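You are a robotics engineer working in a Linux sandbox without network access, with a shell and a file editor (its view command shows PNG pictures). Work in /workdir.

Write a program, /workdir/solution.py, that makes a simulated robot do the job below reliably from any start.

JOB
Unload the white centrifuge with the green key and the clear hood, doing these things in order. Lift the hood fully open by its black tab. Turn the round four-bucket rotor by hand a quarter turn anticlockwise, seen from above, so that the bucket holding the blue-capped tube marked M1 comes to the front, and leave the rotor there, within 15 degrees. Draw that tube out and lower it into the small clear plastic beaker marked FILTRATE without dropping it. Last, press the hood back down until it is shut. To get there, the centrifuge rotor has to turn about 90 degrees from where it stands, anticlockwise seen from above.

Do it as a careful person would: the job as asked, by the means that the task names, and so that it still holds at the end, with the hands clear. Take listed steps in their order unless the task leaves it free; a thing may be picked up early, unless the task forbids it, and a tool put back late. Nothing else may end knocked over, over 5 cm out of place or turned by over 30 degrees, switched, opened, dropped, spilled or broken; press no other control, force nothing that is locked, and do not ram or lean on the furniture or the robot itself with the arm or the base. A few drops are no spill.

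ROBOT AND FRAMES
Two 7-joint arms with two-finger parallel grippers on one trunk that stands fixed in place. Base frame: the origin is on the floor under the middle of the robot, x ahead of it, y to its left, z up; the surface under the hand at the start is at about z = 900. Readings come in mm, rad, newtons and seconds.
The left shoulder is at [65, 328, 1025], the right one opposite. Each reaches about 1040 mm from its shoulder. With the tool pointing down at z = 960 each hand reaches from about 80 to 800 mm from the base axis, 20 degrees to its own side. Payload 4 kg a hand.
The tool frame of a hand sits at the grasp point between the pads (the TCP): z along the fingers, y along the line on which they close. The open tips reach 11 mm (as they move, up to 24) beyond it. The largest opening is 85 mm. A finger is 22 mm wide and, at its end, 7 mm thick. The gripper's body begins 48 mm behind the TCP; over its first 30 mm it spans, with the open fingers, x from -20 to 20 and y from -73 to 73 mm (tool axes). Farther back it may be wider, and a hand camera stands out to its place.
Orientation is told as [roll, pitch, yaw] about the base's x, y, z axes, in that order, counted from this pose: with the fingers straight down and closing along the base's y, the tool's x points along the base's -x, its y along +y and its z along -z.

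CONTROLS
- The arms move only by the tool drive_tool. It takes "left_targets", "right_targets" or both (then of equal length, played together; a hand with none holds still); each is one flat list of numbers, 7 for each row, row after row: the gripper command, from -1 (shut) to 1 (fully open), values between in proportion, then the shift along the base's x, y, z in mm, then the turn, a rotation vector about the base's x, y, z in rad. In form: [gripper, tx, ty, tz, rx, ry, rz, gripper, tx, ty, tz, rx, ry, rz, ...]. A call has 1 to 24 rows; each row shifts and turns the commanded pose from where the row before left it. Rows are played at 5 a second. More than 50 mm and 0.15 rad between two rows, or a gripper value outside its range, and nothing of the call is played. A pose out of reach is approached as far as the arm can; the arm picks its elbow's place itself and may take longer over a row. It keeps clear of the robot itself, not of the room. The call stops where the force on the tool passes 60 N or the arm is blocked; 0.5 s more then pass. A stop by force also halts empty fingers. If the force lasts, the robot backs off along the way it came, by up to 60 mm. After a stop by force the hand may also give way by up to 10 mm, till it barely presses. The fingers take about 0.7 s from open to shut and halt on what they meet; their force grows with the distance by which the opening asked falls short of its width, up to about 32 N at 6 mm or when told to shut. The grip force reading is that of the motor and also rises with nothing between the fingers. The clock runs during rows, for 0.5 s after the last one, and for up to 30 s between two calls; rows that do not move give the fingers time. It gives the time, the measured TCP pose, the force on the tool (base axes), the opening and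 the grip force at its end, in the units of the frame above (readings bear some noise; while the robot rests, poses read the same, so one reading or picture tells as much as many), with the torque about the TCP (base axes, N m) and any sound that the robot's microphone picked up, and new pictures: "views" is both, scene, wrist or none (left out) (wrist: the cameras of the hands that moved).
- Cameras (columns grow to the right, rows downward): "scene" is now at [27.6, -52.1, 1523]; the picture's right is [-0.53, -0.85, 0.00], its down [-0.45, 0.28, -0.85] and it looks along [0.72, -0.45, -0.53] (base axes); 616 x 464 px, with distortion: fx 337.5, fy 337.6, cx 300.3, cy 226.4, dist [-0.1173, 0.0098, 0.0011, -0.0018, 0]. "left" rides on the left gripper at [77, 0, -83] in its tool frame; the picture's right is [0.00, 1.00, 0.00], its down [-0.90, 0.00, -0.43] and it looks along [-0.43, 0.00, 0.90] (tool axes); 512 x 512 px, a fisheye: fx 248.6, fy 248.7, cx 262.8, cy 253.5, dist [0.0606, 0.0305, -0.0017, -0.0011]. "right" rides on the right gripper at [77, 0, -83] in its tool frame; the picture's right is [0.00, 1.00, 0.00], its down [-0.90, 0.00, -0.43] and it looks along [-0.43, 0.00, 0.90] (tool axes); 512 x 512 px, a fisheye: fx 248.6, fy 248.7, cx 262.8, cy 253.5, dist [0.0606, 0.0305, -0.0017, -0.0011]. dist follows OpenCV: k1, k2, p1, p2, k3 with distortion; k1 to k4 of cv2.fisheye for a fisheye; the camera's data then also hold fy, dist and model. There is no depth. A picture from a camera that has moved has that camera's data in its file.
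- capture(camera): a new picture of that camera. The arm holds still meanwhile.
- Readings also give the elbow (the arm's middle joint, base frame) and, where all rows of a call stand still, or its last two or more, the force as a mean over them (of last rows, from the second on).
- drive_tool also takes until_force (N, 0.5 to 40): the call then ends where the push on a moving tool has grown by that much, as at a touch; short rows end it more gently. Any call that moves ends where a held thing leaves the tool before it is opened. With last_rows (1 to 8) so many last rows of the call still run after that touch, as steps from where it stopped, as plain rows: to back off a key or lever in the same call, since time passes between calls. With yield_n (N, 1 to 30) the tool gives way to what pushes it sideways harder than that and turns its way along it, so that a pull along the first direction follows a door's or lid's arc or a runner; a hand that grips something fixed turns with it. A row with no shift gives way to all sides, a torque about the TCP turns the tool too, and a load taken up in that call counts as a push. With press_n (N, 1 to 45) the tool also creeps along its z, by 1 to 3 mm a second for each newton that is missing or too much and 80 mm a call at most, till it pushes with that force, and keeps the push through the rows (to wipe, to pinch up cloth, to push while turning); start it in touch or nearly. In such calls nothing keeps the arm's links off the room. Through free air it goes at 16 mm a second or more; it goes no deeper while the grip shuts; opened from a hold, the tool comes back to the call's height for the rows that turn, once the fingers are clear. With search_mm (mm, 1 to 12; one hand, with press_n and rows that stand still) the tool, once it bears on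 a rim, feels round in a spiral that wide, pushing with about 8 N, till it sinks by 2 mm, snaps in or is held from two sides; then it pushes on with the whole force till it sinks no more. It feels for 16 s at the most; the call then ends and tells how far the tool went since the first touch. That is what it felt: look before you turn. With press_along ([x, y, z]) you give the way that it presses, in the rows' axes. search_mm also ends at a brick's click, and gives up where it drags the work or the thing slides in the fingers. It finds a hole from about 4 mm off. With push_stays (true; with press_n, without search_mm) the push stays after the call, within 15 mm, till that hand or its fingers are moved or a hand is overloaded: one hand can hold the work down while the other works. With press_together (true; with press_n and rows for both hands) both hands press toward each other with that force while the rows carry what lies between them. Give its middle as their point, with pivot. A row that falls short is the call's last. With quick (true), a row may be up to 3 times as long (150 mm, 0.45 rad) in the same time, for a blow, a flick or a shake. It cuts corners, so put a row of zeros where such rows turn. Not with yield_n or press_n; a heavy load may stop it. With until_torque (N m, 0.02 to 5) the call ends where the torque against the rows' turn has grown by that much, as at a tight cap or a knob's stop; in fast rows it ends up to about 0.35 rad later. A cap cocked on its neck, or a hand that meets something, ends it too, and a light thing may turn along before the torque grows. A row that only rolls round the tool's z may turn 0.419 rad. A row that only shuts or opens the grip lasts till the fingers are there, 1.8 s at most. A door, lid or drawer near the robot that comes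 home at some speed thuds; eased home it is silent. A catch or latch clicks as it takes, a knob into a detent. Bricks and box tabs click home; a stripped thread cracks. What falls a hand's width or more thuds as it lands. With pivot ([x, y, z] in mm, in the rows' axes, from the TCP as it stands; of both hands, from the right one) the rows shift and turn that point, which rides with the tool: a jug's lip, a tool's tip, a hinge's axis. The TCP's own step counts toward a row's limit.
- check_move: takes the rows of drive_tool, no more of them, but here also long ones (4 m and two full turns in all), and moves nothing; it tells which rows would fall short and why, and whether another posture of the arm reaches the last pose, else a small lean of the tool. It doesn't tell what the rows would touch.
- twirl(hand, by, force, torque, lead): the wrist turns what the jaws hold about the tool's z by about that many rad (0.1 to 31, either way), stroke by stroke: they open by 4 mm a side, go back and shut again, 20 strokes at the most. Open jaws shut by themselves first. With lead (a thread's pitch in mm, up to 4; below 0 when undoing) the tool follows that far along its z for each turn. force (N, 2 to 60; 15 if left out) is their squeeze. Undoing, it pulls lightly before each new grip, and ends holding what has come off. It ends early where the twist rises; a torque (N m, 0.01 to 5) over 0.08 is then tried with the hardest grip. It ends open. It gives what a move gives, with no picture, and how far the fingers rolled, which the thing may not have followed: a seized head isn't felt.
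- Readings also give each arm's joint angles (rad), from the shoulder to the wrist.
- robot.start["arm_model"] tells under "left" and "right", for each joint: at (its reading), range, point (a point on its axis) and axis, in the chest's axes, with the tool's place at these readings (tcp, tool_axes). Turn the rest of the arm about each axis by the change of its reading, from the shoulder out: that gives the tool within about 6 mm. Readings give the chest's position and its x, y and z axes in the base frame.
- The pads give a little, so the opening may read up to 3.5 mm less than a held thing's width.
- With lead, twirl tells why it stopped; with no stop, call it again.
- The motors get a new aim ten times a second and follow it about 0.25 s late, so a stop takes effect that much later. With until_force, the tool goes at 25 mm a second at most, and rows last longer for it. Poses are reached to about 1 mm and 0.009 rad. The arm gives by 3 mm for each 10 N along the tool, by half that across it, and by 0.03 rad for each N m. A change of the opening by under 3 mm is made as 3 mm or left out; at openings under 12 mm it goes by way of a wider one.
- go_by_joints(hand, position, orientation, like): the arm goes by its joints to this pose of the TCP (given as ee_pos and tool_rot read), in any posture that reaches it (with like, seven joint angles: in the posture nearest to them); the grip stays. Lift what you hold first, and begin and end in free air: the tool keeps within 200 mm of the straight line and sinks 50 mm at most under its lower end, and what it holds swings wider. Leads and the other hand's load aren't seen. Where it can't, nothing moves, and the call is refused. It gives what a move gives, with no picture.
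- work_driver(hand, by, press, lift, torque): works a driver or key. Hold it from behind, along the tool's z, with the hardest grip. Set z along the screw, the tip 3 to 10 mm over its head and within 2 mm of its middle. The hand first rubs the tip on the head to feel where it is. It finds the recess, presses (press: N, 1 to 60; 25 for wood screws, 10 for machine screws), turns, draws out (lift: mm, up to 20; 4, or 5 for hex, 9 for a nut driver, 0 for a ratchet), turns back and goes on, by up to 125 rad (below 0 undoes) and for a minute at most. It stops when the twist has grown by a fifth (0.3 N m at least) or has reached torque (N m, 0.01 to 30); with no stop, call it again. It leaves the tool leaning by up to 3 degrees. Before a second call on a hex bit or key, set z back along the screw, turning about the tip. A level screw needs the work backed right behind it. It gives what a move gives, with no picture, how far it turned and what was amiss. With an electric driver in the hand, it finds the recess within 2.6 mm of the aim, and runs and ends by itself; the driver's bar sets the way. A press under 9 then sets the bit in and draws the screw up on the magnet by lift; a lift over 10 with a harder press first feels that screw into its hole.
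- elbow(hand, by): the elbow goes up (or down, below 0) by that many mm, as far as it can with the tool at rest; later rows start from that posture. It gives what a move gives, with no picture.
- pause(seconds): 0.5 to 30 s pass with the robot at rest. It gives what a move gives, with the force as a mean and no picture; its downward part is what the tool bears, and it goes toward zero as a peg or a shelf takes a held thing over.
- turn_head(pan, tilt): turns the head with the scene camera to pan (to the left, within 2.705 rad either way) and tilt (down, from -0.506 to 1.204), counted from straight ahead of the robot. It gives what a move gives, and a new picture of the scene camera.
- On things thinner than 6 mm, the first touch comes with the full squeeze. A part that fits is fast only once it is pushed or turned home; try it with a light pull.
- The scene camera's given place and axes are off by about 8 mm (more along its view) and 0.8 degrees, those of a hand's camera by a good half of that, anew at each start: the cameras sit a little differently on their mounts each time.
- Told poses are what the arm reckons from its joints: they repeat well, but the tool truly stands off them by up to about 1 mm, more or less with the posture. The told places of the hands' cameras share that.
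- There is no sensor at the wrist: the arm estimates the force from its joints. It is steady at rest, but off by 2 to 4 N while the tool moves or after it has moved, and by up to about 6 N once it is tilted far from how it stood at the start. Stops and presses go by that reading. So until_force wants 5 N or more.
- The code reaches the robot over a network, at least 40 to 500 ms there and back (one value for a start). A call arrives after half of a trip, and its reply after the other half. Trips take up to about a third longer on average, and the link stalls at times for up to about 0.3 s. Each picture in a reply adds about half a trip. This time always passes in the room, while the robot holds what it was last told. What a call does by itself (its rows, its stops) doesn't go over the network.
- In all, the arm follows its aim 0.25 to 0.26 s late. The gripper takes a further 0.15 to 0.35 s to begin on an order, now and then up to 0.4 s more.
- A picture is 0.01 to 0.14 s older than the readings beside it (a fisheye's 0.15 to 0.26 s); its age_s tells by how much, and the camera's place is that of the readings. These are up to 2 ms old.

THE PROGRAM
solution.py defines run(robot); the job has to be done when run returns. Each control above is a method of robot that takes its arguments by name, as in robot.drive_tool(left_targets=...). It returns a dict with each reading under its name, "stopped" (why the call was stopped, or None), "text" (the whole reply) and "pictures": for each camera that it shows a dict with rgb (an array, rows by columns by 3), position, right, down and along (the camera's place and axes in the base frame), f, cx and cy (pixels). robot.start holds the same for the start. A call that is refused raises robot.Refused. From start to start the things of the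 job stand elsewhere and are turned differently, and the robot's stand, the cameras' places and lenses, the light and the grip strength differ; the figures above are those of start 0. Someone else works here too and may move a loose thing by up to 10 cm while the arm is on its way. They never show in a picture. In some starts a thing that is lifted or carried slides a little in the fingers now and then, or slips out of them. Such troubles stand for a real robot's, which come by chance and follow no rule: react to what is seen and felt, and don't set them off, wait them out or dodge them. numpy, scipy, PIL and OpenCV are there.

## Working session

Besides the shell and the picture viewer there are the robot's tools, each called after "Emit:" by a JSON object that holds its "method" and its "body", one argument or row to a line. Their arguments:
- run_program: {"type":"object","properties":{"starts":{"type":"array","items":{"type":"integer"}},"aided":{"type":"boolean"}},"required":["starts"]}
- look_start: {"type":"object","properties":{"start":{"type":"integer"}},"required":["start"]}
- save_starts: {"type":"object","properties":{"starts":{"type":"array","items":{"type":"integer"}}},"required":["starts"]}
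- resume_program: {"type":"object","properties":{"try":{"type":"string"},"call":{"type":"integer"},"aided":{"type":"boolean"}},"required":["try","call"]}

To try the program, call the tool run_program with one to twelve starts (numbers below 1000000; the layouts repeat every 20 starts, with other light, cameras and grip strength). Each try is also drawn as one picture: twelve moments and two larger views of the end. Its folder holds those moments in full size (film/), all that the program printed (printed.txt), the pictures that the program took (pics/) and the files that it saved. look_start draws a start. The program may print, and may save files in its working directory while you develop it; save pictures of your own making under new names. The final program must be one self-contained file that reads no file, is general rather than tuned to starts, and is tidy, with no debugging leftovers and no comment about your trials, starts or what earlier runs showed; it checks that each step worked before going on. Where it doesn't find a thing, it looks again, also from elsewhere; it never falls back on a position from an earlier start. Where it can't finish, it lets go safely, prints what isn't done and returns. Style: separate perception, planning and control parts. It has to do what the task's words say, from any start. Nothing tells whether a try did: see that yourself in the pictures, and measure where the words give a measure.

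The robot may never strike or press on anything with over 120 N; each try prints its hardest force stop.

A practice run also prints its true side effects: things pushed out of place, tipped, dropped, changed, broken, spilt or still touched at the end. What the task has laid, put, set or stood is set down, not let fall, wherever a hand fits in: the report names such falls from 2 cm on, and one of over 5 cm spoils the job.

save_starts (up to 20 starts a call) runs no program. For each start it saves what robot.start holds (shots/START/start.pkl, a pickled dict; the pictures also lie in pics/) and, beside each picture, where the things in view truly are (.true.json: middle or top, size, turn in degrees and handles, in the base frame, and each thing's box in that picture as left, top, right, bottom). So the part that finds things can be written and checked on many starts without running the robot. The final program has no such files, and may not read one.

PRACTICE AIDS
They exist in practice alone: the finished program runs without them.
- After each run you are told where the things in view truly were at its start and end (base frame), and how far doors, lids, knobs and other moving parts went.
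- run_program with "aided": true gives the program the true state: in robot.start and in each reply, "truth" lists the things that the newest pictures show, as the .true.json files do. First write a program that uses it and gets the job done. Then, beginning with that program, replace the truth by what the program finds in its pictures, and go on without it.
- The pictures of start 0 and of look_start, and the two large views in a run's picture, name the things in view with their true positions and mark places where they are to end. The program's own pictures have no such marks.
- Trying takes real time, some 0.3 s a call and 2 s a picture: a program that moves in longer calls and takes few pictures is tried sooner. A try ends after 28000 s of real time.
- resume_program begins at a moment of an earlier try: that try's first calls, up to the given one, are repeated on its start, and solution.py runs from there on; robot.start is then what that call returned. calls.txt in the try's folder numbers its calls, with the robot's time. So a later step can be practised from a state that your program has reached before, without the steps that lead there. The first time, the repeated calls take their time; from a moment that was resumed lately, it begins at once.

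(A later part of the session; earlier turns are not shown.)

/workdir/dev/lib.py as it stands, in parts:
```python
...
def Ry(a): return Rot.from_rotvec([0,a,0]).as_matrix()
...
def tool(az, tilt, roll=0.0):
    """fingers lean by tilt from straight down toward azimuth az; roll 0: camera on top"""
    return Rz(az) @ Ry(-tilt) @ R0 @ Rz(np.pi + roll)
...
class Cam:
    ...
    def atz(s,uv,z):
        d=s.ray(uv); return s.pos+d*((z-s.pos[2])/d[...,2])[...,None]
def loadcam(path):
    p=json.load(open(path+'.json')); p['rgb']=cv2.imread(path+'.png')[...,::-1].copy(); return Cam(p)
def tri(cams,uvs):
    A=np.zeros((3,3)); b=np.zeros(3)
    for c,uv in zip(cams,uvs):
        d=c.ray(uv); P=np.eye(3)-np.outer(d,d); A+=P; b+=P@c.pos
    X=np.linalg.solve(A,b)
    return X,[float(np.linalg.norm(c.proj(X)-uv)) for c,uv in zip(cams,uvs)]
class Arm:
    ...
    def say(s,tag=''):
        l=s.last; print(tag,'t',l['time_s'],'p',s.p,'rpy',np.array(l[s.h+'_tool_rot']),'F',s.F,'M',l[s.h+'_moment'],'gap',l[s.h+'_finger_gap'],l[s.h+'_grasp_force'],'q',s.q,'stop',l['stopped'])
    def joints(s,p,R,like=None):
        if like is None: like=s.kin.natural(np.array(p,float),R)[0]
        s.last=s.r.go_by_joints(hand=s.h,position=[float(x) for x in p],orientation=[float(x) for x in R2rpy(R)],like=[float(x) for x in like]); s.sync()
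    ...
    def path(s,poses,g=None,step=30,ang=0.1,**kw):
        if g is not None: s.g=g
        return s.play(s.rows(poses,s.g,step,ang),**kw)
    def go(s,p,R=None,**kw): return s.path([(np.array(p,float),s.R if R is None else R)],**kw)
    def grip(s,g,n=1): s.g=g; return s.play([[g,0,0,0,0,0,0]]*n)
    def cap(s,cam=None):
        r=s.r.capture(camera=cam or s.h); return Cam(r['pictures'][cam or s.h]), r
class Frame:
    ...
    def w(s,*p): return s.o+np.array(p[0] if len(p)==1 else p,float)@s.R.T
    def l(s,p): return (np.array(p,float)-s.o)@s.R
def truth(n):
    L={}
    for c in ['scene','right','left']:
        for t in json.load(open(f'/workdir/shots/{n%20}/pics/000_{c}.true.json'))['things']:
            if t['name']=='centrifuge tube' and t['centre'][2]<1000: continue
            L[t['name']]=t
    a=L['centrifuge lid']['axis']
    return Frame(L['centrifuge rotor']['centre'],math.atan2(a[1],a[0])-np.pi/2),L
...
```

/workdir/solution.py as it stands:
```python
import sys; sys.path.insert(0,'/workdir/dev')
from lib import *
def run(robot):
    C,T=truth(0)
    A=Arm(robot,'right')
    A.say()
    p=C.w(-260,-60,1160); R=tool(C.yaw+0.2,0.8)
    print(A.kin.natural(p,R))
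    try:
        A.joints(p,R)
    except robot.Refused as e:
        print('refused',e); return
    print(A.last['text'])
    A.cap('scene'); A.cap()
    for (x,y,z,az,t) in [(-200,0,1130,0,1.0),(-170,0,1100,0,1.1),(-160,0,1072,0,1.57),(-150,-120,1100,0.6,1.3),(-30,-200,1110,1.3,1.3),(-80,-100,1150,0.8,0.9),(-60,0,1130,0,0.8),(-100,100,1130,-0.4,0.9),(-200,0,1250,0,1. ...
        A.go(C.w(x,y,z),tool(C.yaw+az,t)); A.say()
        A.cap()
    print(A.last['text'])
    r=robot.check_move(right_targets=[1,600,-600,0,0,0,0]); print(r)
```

Emit:
{"method": "run_program", "body": {
  "starts": [0],
  "aided": true
}}

```text
start 0: the program ran to its end; ended at 47 s after 22 calls; force stops 0; side effects: none; picture: runs/003_start0/film.png
truly, at the start (base frame, mm): centrifuge lid middle [709.0, -525.0, 1047.0], turned to -0.0 degrees (shut 0.0, open 88.0); centrifuge rotor middle [711.0, -527.0, 996.0], turned to -0.0 degrees (shut 0.0, open 360.0); centrifuge tube middle [745.0, -493.0, 1031.0], turned 45.0 degrees; plastic beaker middle [342.0, -360.0, 935.0], turned 8.0 degrees; centrifuge start key middle [567.0, -468.0, 963.0], slid to -0.0 (shut 0.0, open 3.0); centrifuge tube middle [602.0, -233.0, 941.0], turned -141.0 degrees; centrifuge tube middle [634.0, -200.0, 941.0], turned -131.0 degrees; tube rack middle [651.0, -184.0, 915.0], turned -135.0 degrees; mud bench third unit top drawer middle [398.0, -468.0, 768.0], slid to 0.0 (shut 0.0, open 400.0); centrifuge tube middle [667.0, -168.0, 941.0], turned -133.0 degrees; centrifuge middle [686.0, -502.0, 968.0], turned -135.0 degrees
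truly, at the end (base frame, mm): centrifuge lid middle [709.0, -525.0, 1047.0], turned to -0.0 degrees (shut 0.0, open 88.0); centrifuge rotor middle [711.0, -527.0, 996.0], turned to -0.0 degrees (shut 0.0, open 360.0); centrifuge tube middle [745.0, -493.0, 1031.0], turned 45.0 degrees; plastic beaker middle [342.0, -360.0, 935.0], turned 8.0 degrees; centrifuge start key middle [567.0, -468.0, 963.0], slid to -0.0 (shut 0.0, open 3.0); centrifuge tube middle [602.0, -233.0, 941.0], turned -141.0 degrees; centrifuge middle [686.0, -502.0, 968.0], turned -135.0 degrees; centrifuge tube middle [634.0, -200.0, 941.0], turned -131.0 degrees; centrifuge tube middle [667.0, -168.0, 941.0], turned -133.0 degrees; tube rack middle [651.0, -184.0, 915.0], turned -135.0 degrees; centrifuge plug middle [826.0, -713.0, 1100.0], turned -135.0 degrees; centrifuge cord middle [782.0, -668.0, 983.0]
truly, parts that move: centrifuge lid turns from 0 (shut) to 88 (open) degrees: -0 at the start, -0 to -0 on the way, -0 at the end; centrifuge rotor turns from 0 (shut) to 360 (open) degrees: -0 at the start, -0 to -0 on the way, -0 at the end; centrifuge start key slides from 0 (shut) to 3 (open) mm: -0 at the start, -0 to -0 on the way, -0 at the end; mud bench third unit top drawer slides from 0 (shut) to 400 (open) mm: 0 at the start, 0 to 0 on the way, 0 at the end; water bath start key slides from 0 (shut) to 3 (open) mm: -0 at the start, -0 to -0 on the way, -0 at the end; water bath temp dial turns from 0 (shut) to 180 (open) degrees: 0 at the start, 0 to 0 on the way, 0 at the end; filter vent valve turns from 0 (shut) to 90 (open) degrees: 90 at the start, 90 to 90 on the way, 90 at the end; filter pump switch turns from 0 (shut) to 90 (open) degrees: 0 at the start, 0 to 0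 on the way, 0 at the end
z of: [3.316, -5.934]
chest position: [-0.0, -0.0, 1024.9]
chest axes: [[1.0, 0.0, 0.0], [0.0, 1.0, 0.0], [0.0, 0.0, 1.0]]
head pan, tilt: [-0.557, 0.555]
{'stopped': None, 'text': 'right hand would fall short: row 1 (row 1: joint 4 at its end (1 is at the shoulder); short by 301.0 mm and 0.0 rad; no clear posture reaches the last pose from here)', 'right hand would fall short': 'row 1 (row 1: joint 4 at its end (1 is at the shoulder); short by 301.0 mm and 0.0 rad; no clear posture reaches the last pose from here)', 'truth': [{'name': 'centrifuge lid', 'centre': [709.0, -525.0, 1047.0], 'handles': [[631.0, -447.0, 1072.0]], 'moves': 'turns', 'axis': [0.71, 0.71, 0.0], 'pivot': [784.0, -600.0, 981.0], 'now': -0.0, 'shut_open': [0.0, 88.0]}, {'name': 'centrifuge rotor', 'centre': [711.0, -527.0, 996.0], 'moves': 'turns', 'axis': [0.0, 0.0, 1.0], 'pivot': [711.0, -527.0, 985.0], 'now': -0.0, 'shut_open': [0.0, 360.0]}, {'name': 'centrifuge tube', 'centre': [745.0, -493.0, 1031.0], 'size': [27.0, 26.0, 75.0], 'yaw': 45.0, 'tilt': 0, 'foot_top_z': [994.0, 1069.0]}, {'name': 'plastic beaker', 'centre': [342.0, -360.0, 935.0], 'size': [58.0, 55.0, 70.0], 'yaw': 8.0, 'tilt': 0, 'foot_top_z': [900.0, 970.0]}, {'name': 'centrifuge start key', 'centre': [567.0, -468.0, 963.0], 'handles': [[565.0, -466.0, 966.0]], 'moves': 'slides', 'axis': [0.39, -0.39, -0.83], 'now': -0.0, 'shut_open': [0.0, 3.0]}, {'name': 'centrifuge tube', 'centre': [602.0, -233.0, 941.0], 'size': [27.0, 26.0, 75.0], 'yaw': -141.0, 'tilt': 0, 'foot_top_z': [904.0, 979.0]}, {'name': 'centrifuge', 'centre': [686.0, -502.0, 968.0], 'size': [240.0, 300.0, 135.0], 'yaw': -135.0, 'tilt': 0, 'foot_top_z': [900.0, 1035.0]}, {'name': 'centrifuge tube', 'centre': [634.0, -200.0, 941.0], 'size':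 [27.0, 26.0, 75.0], 'yaw': -131.0, 'tilt': 0, 'foot_top_z': [904.0, 979.0]}, {'name': 'centrifuge tube', 'centre': [667.0, -168.0, 941.0], 'size': [27.0, 26.0, 75.0], 'yaw': -133.0, 'tilt': 0, 'foot_top_z': [904.0, 979.0]}, {'name': 'tube rack', 'centre': [651.0, -184.0, 915.0], 'size': [187.0, 49.0, 30.0], 'yaw': -135.0, 'tilt': 0, 'foot_top_z': [900.0, 930.0]}, {'name': 'centrifuge plug', 'centre': [826.0, -713.0, 1100.0], 'size': [27.0, 26.0, 34.0], 'yaw': -135.0, 'tilt': 90, 'foot_top_z': [1087.0, 1113.0]}, {'name': 'centrifuge cord', 'centre': [782.0, -668.0, 983.0], 'corners': [[792.0, -608.0, 925.0], [769.0, -685.0, 938.0], [810.0, -697.0, 1100.0], [792.0, -608.0, 925.0]], 'top_z': 1100.0}], 'pictures': {}}
```

```bash
cd /workdir; head -c 2500 runs/003_start0/printed.txt; ls runs/003_start0 runs/003_start0/pics; cat runs/003_start0/calls.txt | cut -c1-200; cat > dev/mont.py <<'EOF'
import sys,cv2,numpy as np
out,n,sc=sys.argv[1],int(sys.argv[2]),float(sys.argv[3])
ims=[cv2.imread(f) for f in sys.argv[4:]]
for im,f in zip(ims,sys.argv[4:]): cv2.putText(im,'/'.join(f.split('/')[-3::2])[:-4],(4,16),0,0.5,(0,255,255),1)
h=max(i.shape[0] for i in ims); w=max(i.shape[1] for i in ims)
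ims=[cv2.copyMakeBorder(i,0,h-i.shape[0],0,w-i.shape[1],0) for i in ims]
while len(ims)%n: ims.append(ims[0]*0)
M=np.vstack([np.hstack(ims[i:i+n]) for i in range(0,len(ims),n)])
cv2.imwrite(out,cv2.resize(M,None,fx=sc,fy=sc,interpolation=cv2.INTER_CUBIC if sc>1 else cv2.INTER_AREA))
EOF
python3 dev/mont.py tmp/m.png 4 0.95 runs/003_start0/pics/*[1-9]*.png
```

```text
 t 0.0 p [ 373.3 -335.2 1129.1] rpy [0. 0. 0.] F [0. 0. 0.] M [0.0, 0.0, 0.0] gap 85.2 0.0 q [-1.11  0.62 -1.93  1.57  0.59  1.78  2.38] stop None
(array([ 0.27, -0.14,  0.  ,  1.92,  0.75,  0.92, -1.19]), np.float64(4.110070033341473e-05), 1.5908308006995435e-07)
time_s: 11.3
left_ee_pos: [373.9, 335.3, 1129.7]
left_tool_rot: [0.002, -0.002, 0.0]
left_wrist_force: [0.3, -0.2, -0.8]
left_moment: [-0.03, -0.06, 0.03]
left_finger_gap: 85.2
left_grasp_force: 0.0
left_joint angles: [1.859, -0.527, 1.194, 1.62, 0.496, 1.714, 2.499]
left_elbow: [128.2, 526.0, 1391.1]
right_ee_pos: [485.1, -385.2, 1159.9]
right_tool_rot: [0.005, 0.801, 2.559]
right_wrist_force: [3.7, 1.0, 0.5]
right_moment: [-0.21, 0.51, -0.27]
right_finger_gap: 85.2
right_grasp_force: 0.1
right_joint angles: [0.222, -0.136, -0.044, 1.918, 0.742, 0.916, -1.182]
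right_elbow: [5.0, -348.0, 1442.2]
chest position: [-0.0, -0.0, 1024.9]
chest axes: [[1.0, 0.0, 0.0], [0.0, 1.0, 0.0], [0.0, 0.0, 1.0]]
head pan, tilt: [-0.557, 0.555]
 t 14.5 p [ 568.8 -386.2 1129.3] rpy [0.   1.   2.35] F [3.9 0.3 0.9] M [-0.1, 0.5, -0.34] gap 85.2 0.0 q [ 0.27  0.17 -0.12  1.87  1.19  1.02 -1.81] stop None
 t 16.7 p [ 591.1 -406.7 1100.7] rpy [0.   1.1  2.35] F [4.9 1.1 0.5] M [-0.26, 0.6, -0.54] gap 85.2 0.1 q [ 0.27  0.26 -0.08  1.96  1.42  0.97 -2.06] stop None
 t 19.4 p [ 598.4 -413.4 1072.9] rpy [-0.04  1.57  2.32] F [4.5 0.4 1.1] M [-0.09, 0.34, -0.5] gap 85.2 0.1 q [ 0.41  0.61  0.02  2.19  1.94  1.43 -2.83] stop None
 t 24.9 p [ 519.7 -505.1 1099.6] rpy [0.01 1.3  2.96] F [ 2.5 -1.5  1.9] M [-0.07, 0.48, 0.15] gap 85.2 0.0 q [-1.76  0.63 -1.62  2.46  2.81  0.69 -2.28] stop None
 t 28.3 p [ 549.2 -642.7 1108.8] rpy [ 0.07  1.3  -2.57] F [-1.   5.3 -1.1] M [-0.63, -0.03, -0.38] gap 85.2 0.1 q [-1.72  1.05 -1.33  1.49  2.82 -0.83 -1.58] stop None
 t 31.5 p [ 583.1 -547.1 1151.3] rpy [-0.04  0.9   3.13] F [ 2.7 -0.3  1.9] M [0.01, 0.48, 0.1] gap 85.2 0.0 q [-1.43  0.26 -0.94  1.72  2.62 -0.56 -2.21] stop None
 t 39.0 p [ 669.  -484.  1130.4] rpy [0.01 0.8  2.36] F [ 3.9 -0.5  1. ] M [-0.05, 0.68, -0.18] gap 85.2 0.0 q [ 0.79  0.93  1.81  1.48  2.16 -1.02 -3.07] stop None
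 t 41.8 p [ 677.1 -465.3 1129.2] rpy [0.01 0.82 2.28] F [4.6 2.2 0.1] M [-0.52, 0.56, -0.37] gap 85.2 0.0 q [ 0.61  1.34  2.37  1.42  1.66 -1.56 -3.06] stop None
 t 45.7 p [ 568.1 -384.7 1250.4] rpy [ 3.14  1.35 -0.78] F [ 5.  -1.   0.6] M [-0.23, 0.12, -0.41] gap 85.2 0.1 q [ 1.05  1.76  2.52  2.15  1.36 -0.75 -2.72] stop None
time_s: 45.7
left_ee_runs/003_start0:
calls.txt
film
film.png
pics
printed.txt
solution.py

runs/003_start0/pics:
000_left.json
000_left.png
000_right.json
000_right.png
000_scene.json
000_scene.png
003_scene.json
003_scene.png
004_right.json
004_right.png
006_right.json
006_right.png
008_right.json
008_right.png
011_right.json
011_right.png
014_right.json
014_right.png
016_right.json
016_right.png
019_right.json
019_right.png
022_right.json
022_right.png
024_right.json
024_right.png
027_right.json
027_right.png
1 11.3 s go_by_joints
2 11.8 s capture
3 12.6 s capture
4 14.5 s drive_tool
5 15.1 s capture
6 16.7 s drive_tool
7 17.1 s capture
8 19.4 s drive_tool
9 19.9 s capture
10 24.9 s drive_tool
11 25.4 s capture
12 28.3 s drive_tool
13 28.7 s capture
14 31.5 s drive_tool
15 32.0 s capture
16 39.0 s drive_tool
17 39.6 s capture
18 41.8 s drive_tool
19 42.3 s capture
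20 45.7 s drive_tool
21 46.1 s capture
22 46.8 s check_move
```

View /workdir/tmp/m.png

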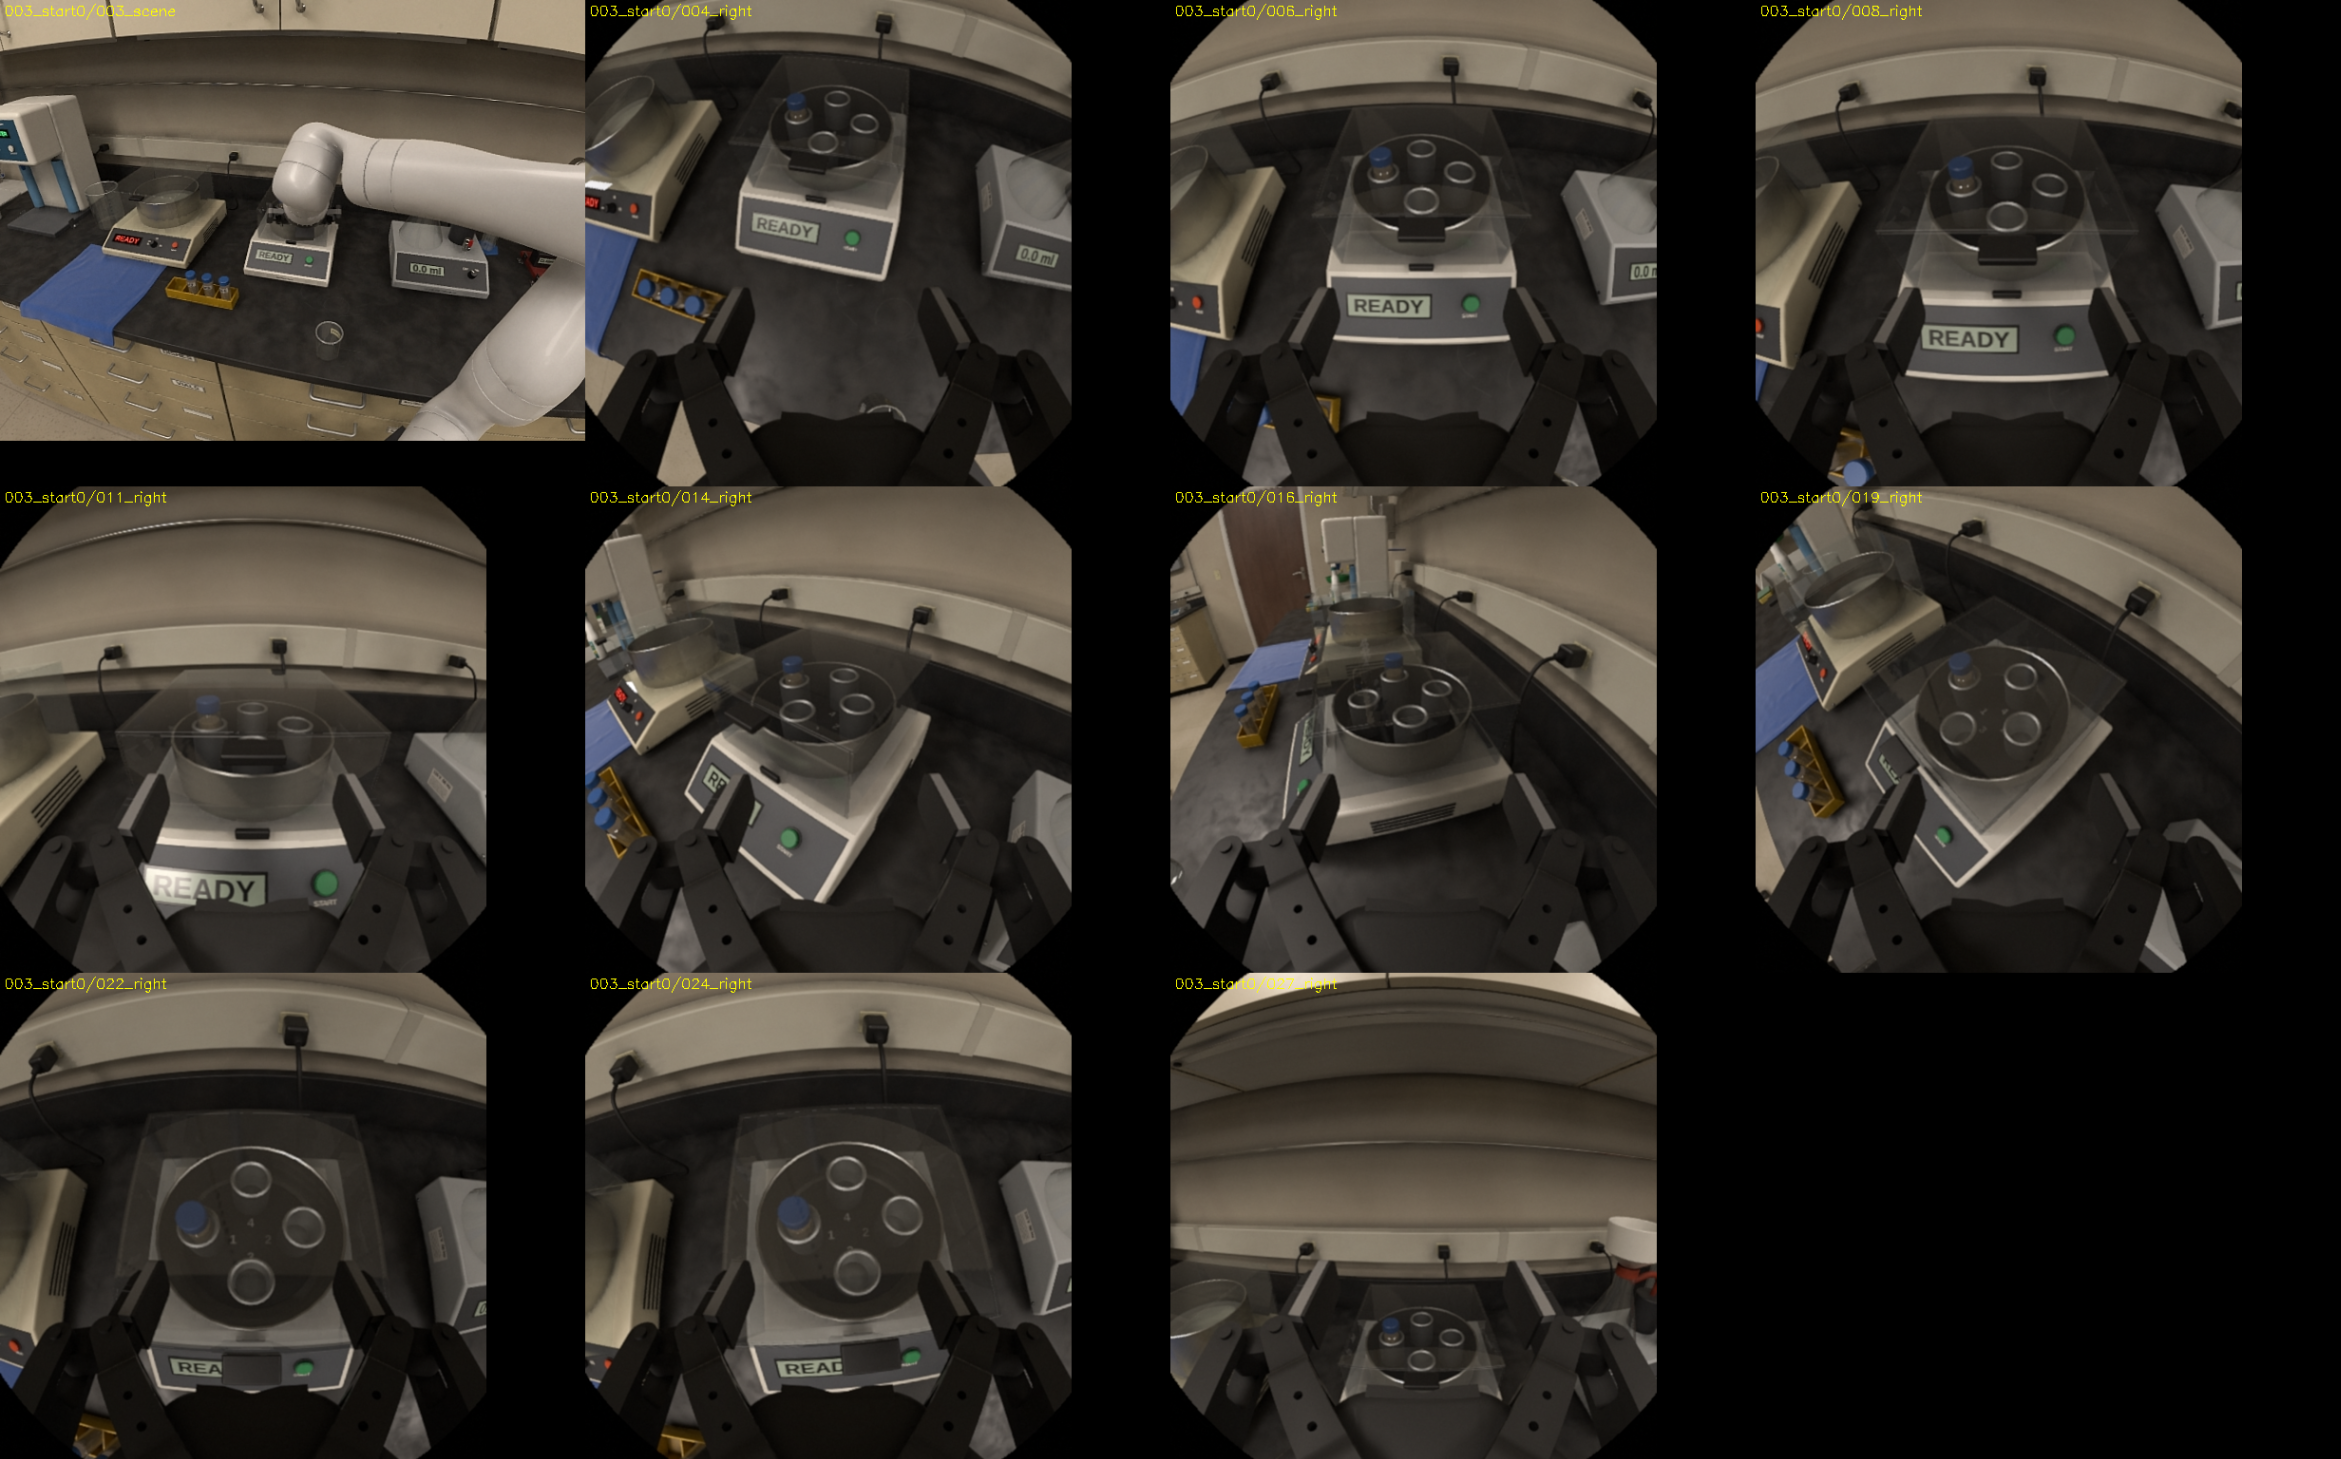

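```bash
cd /workdir; cat > dev/crop.py <<'EOF'
import sys,cv2,numpy as np
def crop(f,x0,y0,w,h,sc,gam=0.7,im=None,grid=20):
    if im is None: im=cv2.imread(f)
    im=cv2.resize(im[y0:y0+h,x0:x0+w],None,fx=sc,fy=sc,interpolation=cv2.INTER_CUBIC)
    im=(255*(im/255.)**gam).astype(np.uint8)
    if grid:
      for x in range((x0//grid+1)*grid,x0+w,grid):
        X=int((x-x0+.5)*sc); cv2.line(im,(X,0),(X,8),(0,255,255)); cv2.putText(im,str(x),(X-12,20),0,.4,(0,255,255))
      for y in range((y0//grid+1)*grid,y0+h,grid):
        Y=int((y-y0+.5)*sc); cv2.line(im,(0,Y),(8,Y),(0,255,255)); cv2.putText(im,str(y),(10,Y+4),0,.4,(0,255,255))
    return im
EOF
cd dev; python3 -c "
from crop import *
d='/workdir/runs/003_start0/pics/'
cv2.imwrite('../tmp/z.png',np.hstack([crop(d+'008_right.png',115,110,300,300,3),crop(d+'014_right.png',90,140,300,300,3)]))
"
```

```text
(no output)
```

View /workdir/tmp/z.png

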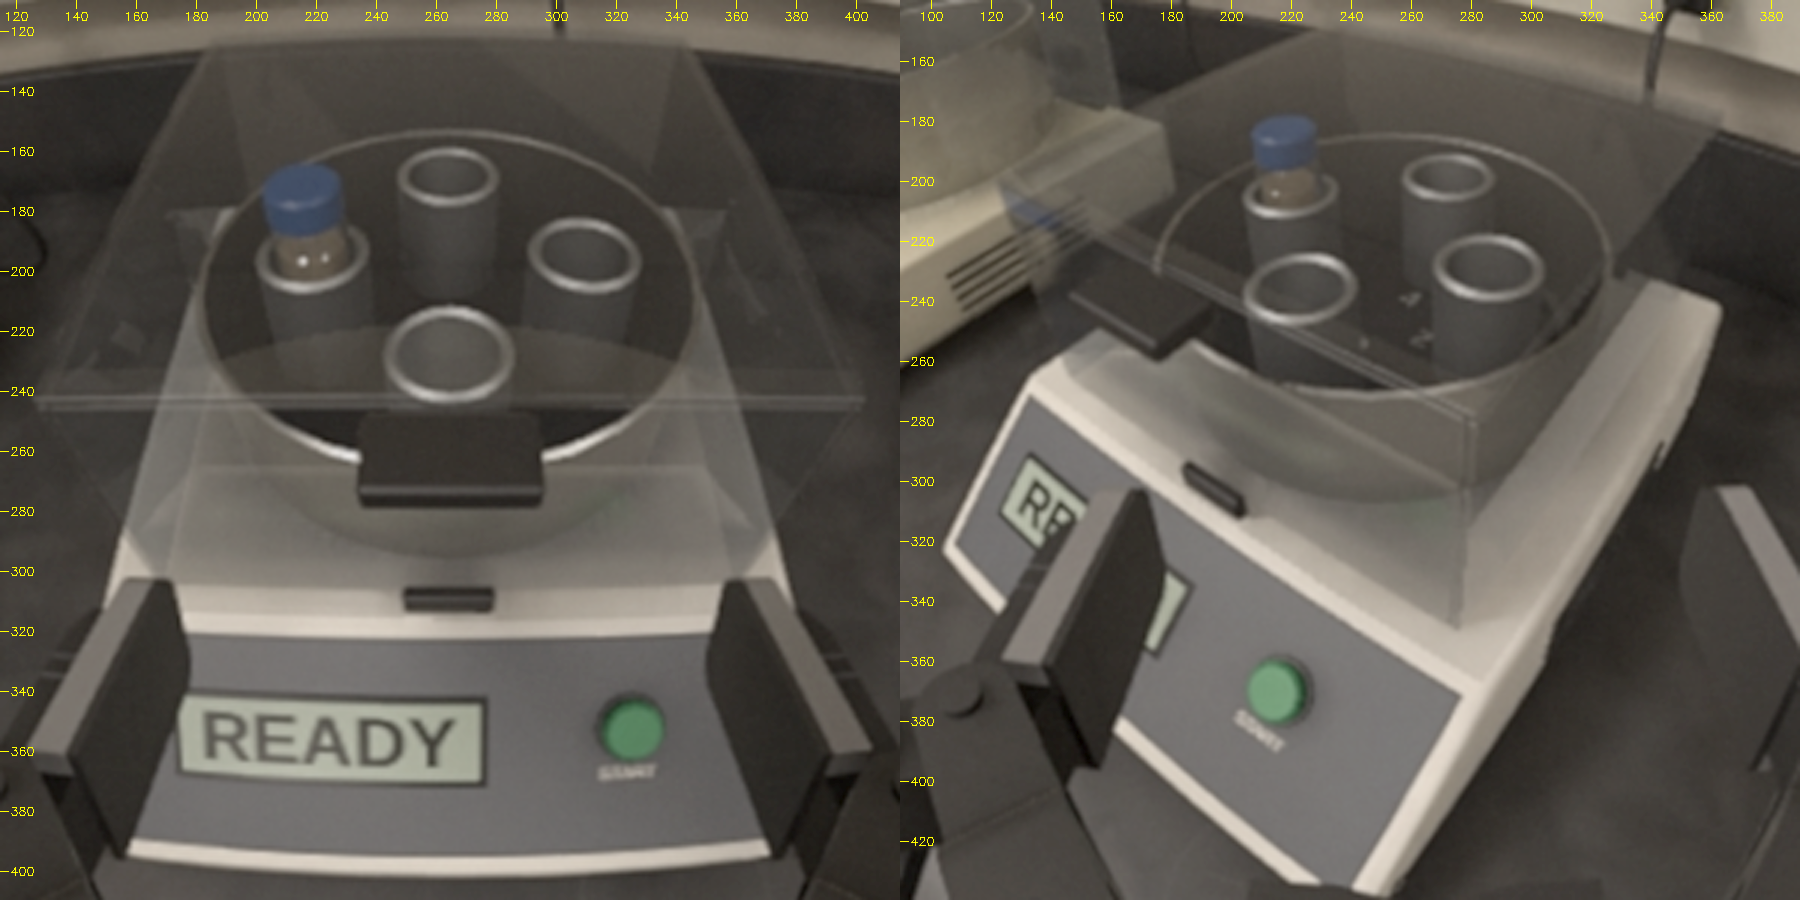

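```bash
cd /workdir/dev; python3 -c "
from lib import *
d='/workdir/runs/003_start0/pics/'
C,T=truth(0)
a=loadcam(d+'008_right'); b=loadcam(d+'014_right')
fa=lambda x,y: np.array([115+(x+.5)/3-.5,110+(y+.5)/3-.5]); fb=lambda x,y: np.array([90+(x-900+.5)/3-.5,140+(y+.5)/3-.5])
for n,p,q in [('tab FL top',(358,488),(1071,294)),('tab FR top',(545,488),(1160,349)),('tab FR bot',(543,505),(1159,361)),('tab BR',(537,411),(1211,312)),('hood FR top',(862,402),(1475,415)),('hood FL top',(39,402),(1003,178)),('hood BR top',(681,40),(1722,116)),('hood FR bot',(735,588),(1458,628)),('front ring',(449,355),(1301,288)),('right ring',(584,255),(1488,267)),('back ring',(447,177),(1447,177)),('left ring',(312,256),(1290,194)),('cap',(302,185),(1284,129)),('key',(635,729),(1275,692)),('latchR',(493,598),(1243,505)),('latchL',(404,598),(1184,468)),('disp TR',(487,698),(1193,585)),('disp BR',(487,786),(1159,656)),('disp TL',(176,692),(1030,455))]:
    X,e=tri([a,b],[fa(*p),fb(*q)]); print(n,C.l(X),np.round(e,1))
print(C.l(T['centrifuge start key']['handles'][0]),C.l(T['centrifuge lid']['handles'][0]),C.l(T['centrifuge lid']['pivot']),C.l(T['centrifuge']['centre']))
for p in [(385,355),(514,355),(449,306),(449,402)]: print(C.l(a.atz(fa(*p),1040)))
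for p in [(264,185),(341,185)]: print(C.l(a.atz(fa(*p),1069)))
for p in [(200,300),(695,300),(449,131)]: print(C.l(a.atz(fa(*p),1035)))
"; python3 -c "
from crop import *
d='/workdir/runs/003_start0/pics/'
cv2.imwrite('../tmp/z.png',np.hstack([crop(d+'022_right.png',115,140,300,300,3,0.6),crop(d+'016_right.png',90,120,300,300,3,0.6)]))
"
```

```text
tab FL top [-123.35   16.92 1076.19] [0.1 0.1]
tab FR top [-122.89  -22.83 1075.06] [0.2 0.2]
tab FR bot [-124.45  -22.66 1071.51] [0.4 0.4]
tab BR [-103.48  -22.54 1075.41] [1.9 1.6]
hood FR top [-102.45 -102.96 1080.69] [0.3 0.4]
hood FL top [ -99.51   98.44 1079.09] [2.1 1.4]
hood BR top [  98.59 -102.85 1081.33] [0.4 0.5]
hood FR bot [-101.83 -102.52  980.49] [1.3 1.4]
front ring [ -50.23   -2.85 1040.17] [0.6 0.5]
right ring [  -2.13  -51.11 1040.88] [0. 0.]
back ring [  46.53   -2.5  1041.29] [0.1 0.1]
left ring [  -2.03   45.67 1040.51] [0.2 0.2]
cap [  -1.9    45.34 1070.78] [0.3 0.2]
key [-147.21  -63.77  966.92] [0.1 0.1]
latchR [-107.    -17.14  987.05] [0.6 0.6]
latchL [-108.16   11.51  988.71] [0.2 0.2]
disp TR [-135.53  -15.3   969.59] [0.2 0.2]
disp BR [-160.24  -15.59  951.66] [1.  0.9]
disp TL [-135.8    89.28  967.83] [0.3 0.2]
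[-146.37  -60.1   966.  ] [-113.14   -0.   1072.  ] [103.24   0.   981.  ] [-35.36  -0.   968.  ]
[ -50.76   16.97 1040.  ]
[ -50.72  -22.99 1040.  ]
[ -28.59   -2.94 1040.  ]
[ -69.71   -2.76 1040.  ]
[   1.11   58.98 1069.  ]
[  -0.4   32.7 1069. ]
[ -18.26   84.87 1035.  ]
[ -18.05  -90.17 1035.  ]
[  94.32   -3.56 1035.  ]
```

View /workdir/tmp/z.png

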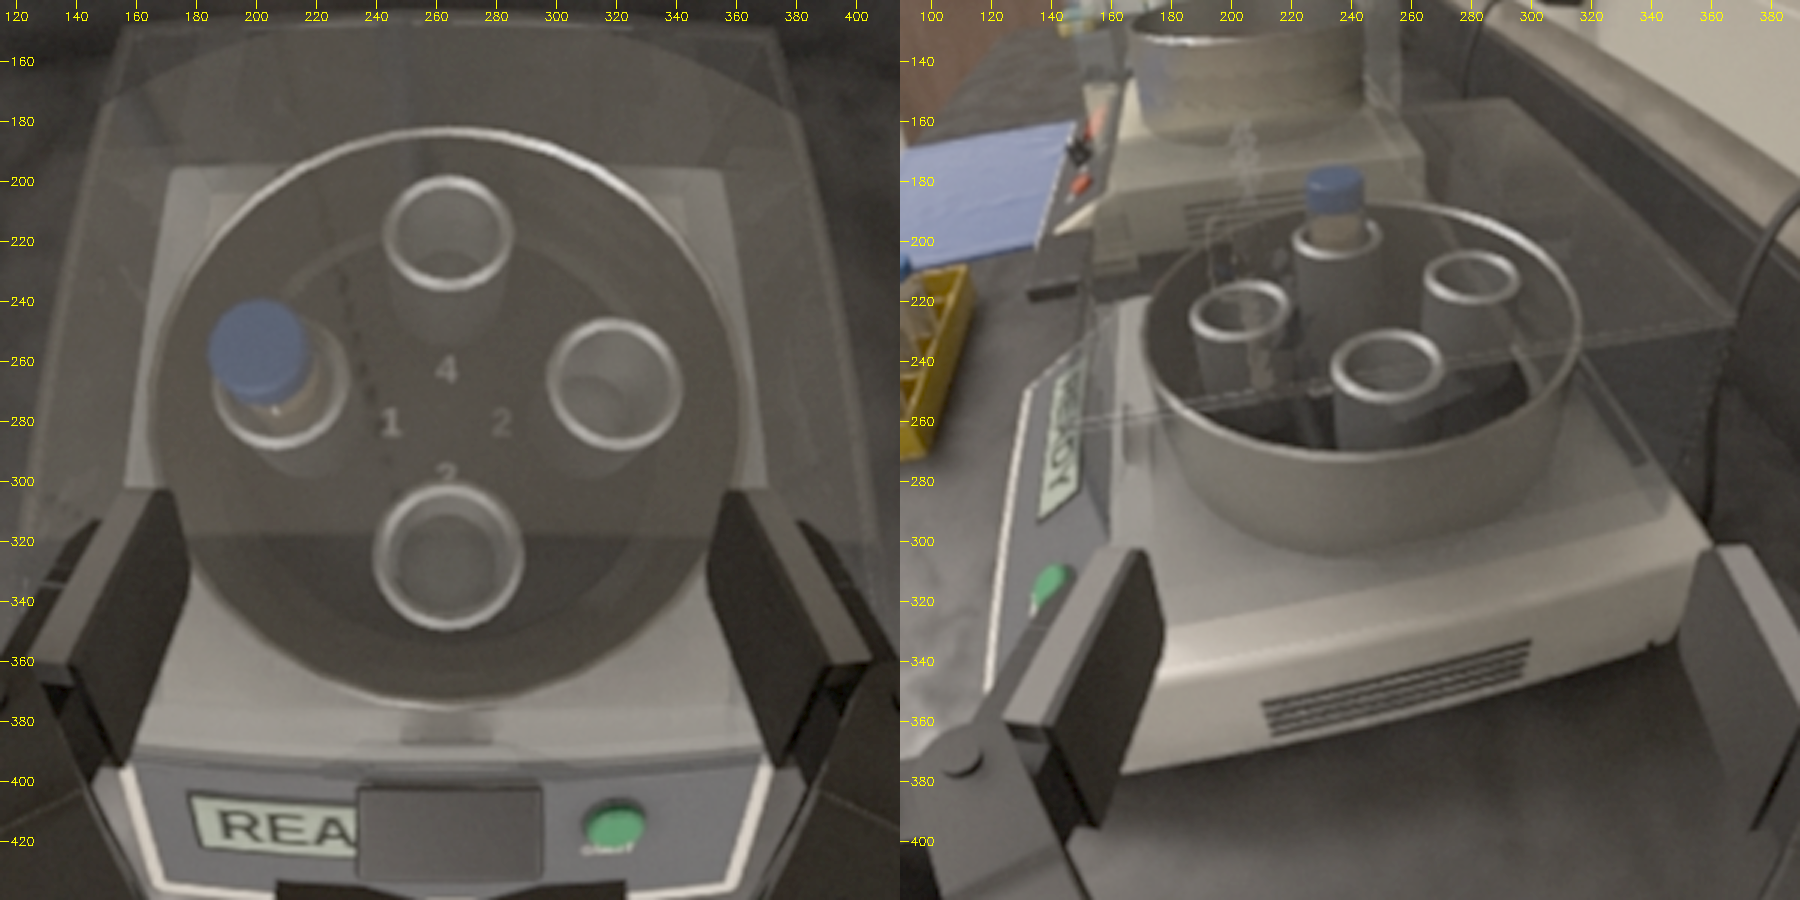

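```bash
cd /workdir/dev; cat > e2.py <<'EOF'
import sys; sys.path.insert(0,'/workdir/dev')
from lib import *
def st(r):
    return {t['name']:(t.get('now'),t['centre'],t.get('tilt')) for t in r.get('truth',[]) if t['name'] in('centrifuge lid','centrifuge rotor','plastic beaker') or (t['name']=='centrifuge tube' and 'yaw' in t and t['centre'][2]!=941)}
def run(robot):
    C,T=truth(0)
    A=Arm(robot,'right')
    H=np.array([103.2,0,981.])
    def tab(phi,pitch,back=0):
        phi=math.radians(phi)
        P=H+Ry(phi)@(np.array([-116,0,1072.])-H)
        R=tool(C.yaw,math.radians(90-pitch))
        return C.w(P)-(15+back)*R[:,2],R
    pit=lambda f:40-15*f/88
    A.joints(*tab(0,40,100)); A.say('j')
    A.go(*tab(0,40,30),g=0.42); A.say('pre')
    A.go(*tab(0,40,0),step=10); A.say('at'); A.cap()
    A.grip(-1); A.say('grip'); A.cap()
    def arc(a,b):
        n=int(abs(b-a)/2+.999)
        A.path([tab(f,pit(f)) for f in np.linspace(a,b,n+1)[1:]]); A.say(f'arc {b}'); print(st(A.last),A.last['text'].split('\n')[-1])
    for a,b in [(0,4),(4,10),(10,20)]: arc(a,b)
    A.grip(0.42); A.last=robot.pause(seconds=2); A.say('rel'); print(st(A.cap()[1]))
    now=st(A.last)['centrifuge lid'][0]
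    A.go(*tab(now,pit(now))); A.grip(-1); A.say('regrip')
    arc(now,45); arc(45,68); A.cap()
    A.grip(0.42); A.last=robot.pause(seconds=2); A.say('rel'); print(st(A.cap()[1]))
    now=st(A.last)['centrifuge lid'][0]
    A.go(*tab(now,pit(now))); A.grip(-1); A.say('regrip')
    arc(now,86); arc(86,88); A.cap()
    A.grip(0.42); A.go(*tab(88,25,200)); A.cap()
    A.go(C.w(-200,0,1150),tool(C.yaw,0.9)); A.cap(); A.cap('scene'); A.say()
EOF
cp e2.py ../solution.py
```

```text
(no output)
```

Emit:
{"method": "run_program", "body": {
  "starts": [4],
  "aided": true
}}

```text
start 4: the program ran to its end; ended at 51 s after 31 calls; force stops 0; side effects: none; picture: runs/004_start4/film.png
truly, at the start (base frame, mm): centrifuge lid middle [709.0, -525.0, 1047.0], turned to -0.0 degrees (shut 0.0, open 88.0); centrifuge rotor middle [711.0, -527.0, 996.0], turned to -0.0 degrees (shut 0.0, open 360.0); centrifuge tube middle [745.0, -493.0, 1031.0], turned 45.0 degrees; plastic beaker middle [281.0, -583.0, 935.0], turned 31.0 degrees; centrifuge start key middle [567.0, -468.0, 963.0], slid to -0.0 (shut 0.0, open 3.0); centrifuge tube middle [602.0, -233.0, 941.0], turned -141.0 degrees; centrifuge tube middle [634.0, -200.0, 941.0], turned -131.0 degrees; tube rack middle [651.0, -184.0, 915.0], turned -135.0 degrees; mud bench third unit top drawer middle [398.0, -468.0, 768.0], slid to 0.0 (shut 0.0, open 400.0); centrifuge tube middle [667.0, -168.0, 941.0], turned -133.0 degrees; centrifuge middle [686.0, -502.0, 968.0], turned -135.0 degrees
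truly, at the end (base frame, mm): centrifuge lid middle [808.0, -626.0, 1101.0], turned to 74.8 degrees (shut 0.0, open 88.0); centrifuge rotor middle [710.0, -527.0, 996.0], turned to 0.1 degrees (shut 0.0, open 360.0); centrifuge tube middle [744.0, -493.0, 1031.0], turned 45.0 degrees; plastic beaker middle [281.0, -583.0, 935.0], turned 31.0 degrees; centrifuge start key middle [567.0, -467.0, 963.0], slid to -0.0 (shut 0.0, open 3.0); centrifuge tube middle [602.0, -233.0, 941.0], turned -141.0 degrees; centrifuge middle [686.0, -502.0, 968.0], turned -135.0 degrees; centrifuge tube middle [634.0, -200.0, 941.0], turned -131.0 degrees; centrifuge tube middle [667.0, -168.0, 941.0], turned -133.0 degrees; tube rack middle [651.0, -184.0, 915.0], turned -135.0 degrees; water bath start key middle [836.0, -171.0, 959.0], slid to -0.0 (shut 0.0, open 3.0); centrifuge cord middle [796.0, -690.0, 978.0]; centrifuge plug middle [826.0, -713.0, 1100.0], turned -135.0 degrees; mud bench third unit top drawer middle [398.0, -468.0, 768.0], slid to 0.0 (shut 0.0, open 400.0)
truly, parts that move: centrifuge lid turns from 0 (shut) to 88 (open) degrees: -0 at the start, -0 to 84.8 on the way, 74.8 at the end; centrifuge rotor turns from 0 (shut) to 360 (open) degrees: -0 at the start, -0 to 0.1 on the way, 0.1 at the end; centrifuge start key slides from 0 (shut) to 3 (open) mm: -0 at the start, -0 to -0 on the way, -0 at the end; mud bench third unit top drawer slides from 0 (shut) to 400 (open) mm: 0 at the start, 0 to 0 on the way, 0 at the end; water bath start key slides from 0 (shut) to 3 (open) mm: -0 at the start, -0 to -0 on the way, -0 at the end; water bath temp dial turns from 0 (shut) to 180 (open) degrees: 0 at the start, 0 to 0 on the way, 0 at the end
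.33  0.86  0.81 -1.16] stop None
{'centrifuge lid': (44.7, [763.0, -580.0, 1102.0], None), 'centrifuge rotor': (-0.0, [711.0, -527.0, 996.0], None), 'centrifuge tube': (None, [745.0, -493.0, 1031.0], 0), 'plastic beaker': (None, [281.0, -583.0, 935.0], 0)} chest axes: [[1.0, 0.0, 0.0003], [0.0, 1.0, -0.0001], [-0.0003, 0.0001, 1.0]]
arc 68 t 32.8 p [ 775.6 -592.1 1227.2] rpy [-0.    1.07  2.35] F [-8.4  4.5  1.8] M [-0.48, 0.15, -0.24] gap 40.1 41.9 q [-0.09  0.53  0.09  1.08  0.8   0.75 -1.02] stop None
{'centrifuge lid': (68.0, [799.0, -615.0, 1104.0], None), 'centrifuge rotor': (-0.0, [711.0, -527.0, 996.0], None), 'centrifuge tube': (None, [745.0, -493.0, 1031.0], 0), 'plastic beaker': (None, [281.0, -583.0, 935.0], 0)} chest axes: [[1.0, 0.0, 0.0003], [0.0, 1.0, -0.0001], [-0.0003, 0.0001, 1.0]]
rel t 37.4 p [ 775.4 -591.9 1227.1] rpy [-0.    1.07  2.35] F [-1.7  3.2 -2.1] M [-0.49, -0.1, -0.26] gap 60.8 0.2 q [-0.09  0.53  0.09  1.09  0.81  0.74 -1.03] stop None
{'centrifuge lid': (65.3, [795.0, -611.0, 1105.0], None), 'centrifuge rotor': (-0.0, [711.0, -527.0, 996.0], None), 'centrifuge tube': (None, [745.0, -493.0, 1031.0], 0), 'plastic beaker': (None, [281.0, -583.0, 935.0], 0)}
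regrip t 40.1 p [ 769.7 -586.4 1222.8] rpy [0.   1.07 2.36] F [-3.7  0.6 -1.1] M [-0.35, -0.2, 0.2] gap 40.1 42.2 q [-0.07  0.52  0.1   1.12  0.82  0.73 -1.05] stop None
arc 86 t 42.8 p [ 820.3 -636.6 1213.2] rpy [0.   1.11 2.35] F [-26.8  15.2  -1.2] M [-0.2, -0.02, -0.21] gap 40.1 42.0 q [-0.15  0.68  0.09  0.9   0.77  0.71 -0.96] stop None
{'centrifuge lid': (83.6, [822.0, -638.0, 1094.0], None), 'centrifuge rotor': (-0.0, [711.0, -527.0, 996.0], None), 'centrifuge tube': (None, [745.0, -493.0, 1031.0], 0), 'plastic beaker': (None, [281.0, -583.0, 935.0], 0)} chest axes: [[1.0, -0.0001, 0.0009], [0.0001, 1.0, -0.0004], [-0.0009, 0.0004, 1.0]]
arc 88 t 43.5 p [ 832.3 -650.2 1211.7] rpy [0.   1.14 2.36] F [-32.4  13.    0.1] M [1.54, -0.49, 3.68] gap 40.1 39.4 q [-0.17  0.7   0.1   0.88  0.78  0.67 -0.97] stop None
{'centrifuge lid': (84.8, [823.0, -640.0, 1093.0], None), 'centrifuge rotor': (0.1, [710.0, -527.0, 996.0], None), 'centrifuge tube': (None, [744.0, -493.0, 1031.0], 0), 'plastic beaker': (None, [281.0, -583.0, 935.0], 0)} chest axes: [[1.0, 0.0, 0.001], [0.0, 1.0, -0.0002], [-0.001, 0.0002, 1.0]]
 t 50.9 p [ 569.5 -384.8 1150.3] rpy [0.01 0.91 2.36] F [-0.5  1.7 -1.3] M [-0.02, -0.07, -0.18] gap 60.8 0.0 q [ 0.42  0.14  0.1   1.75  0.96  1.01 -1.55] stop None
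```

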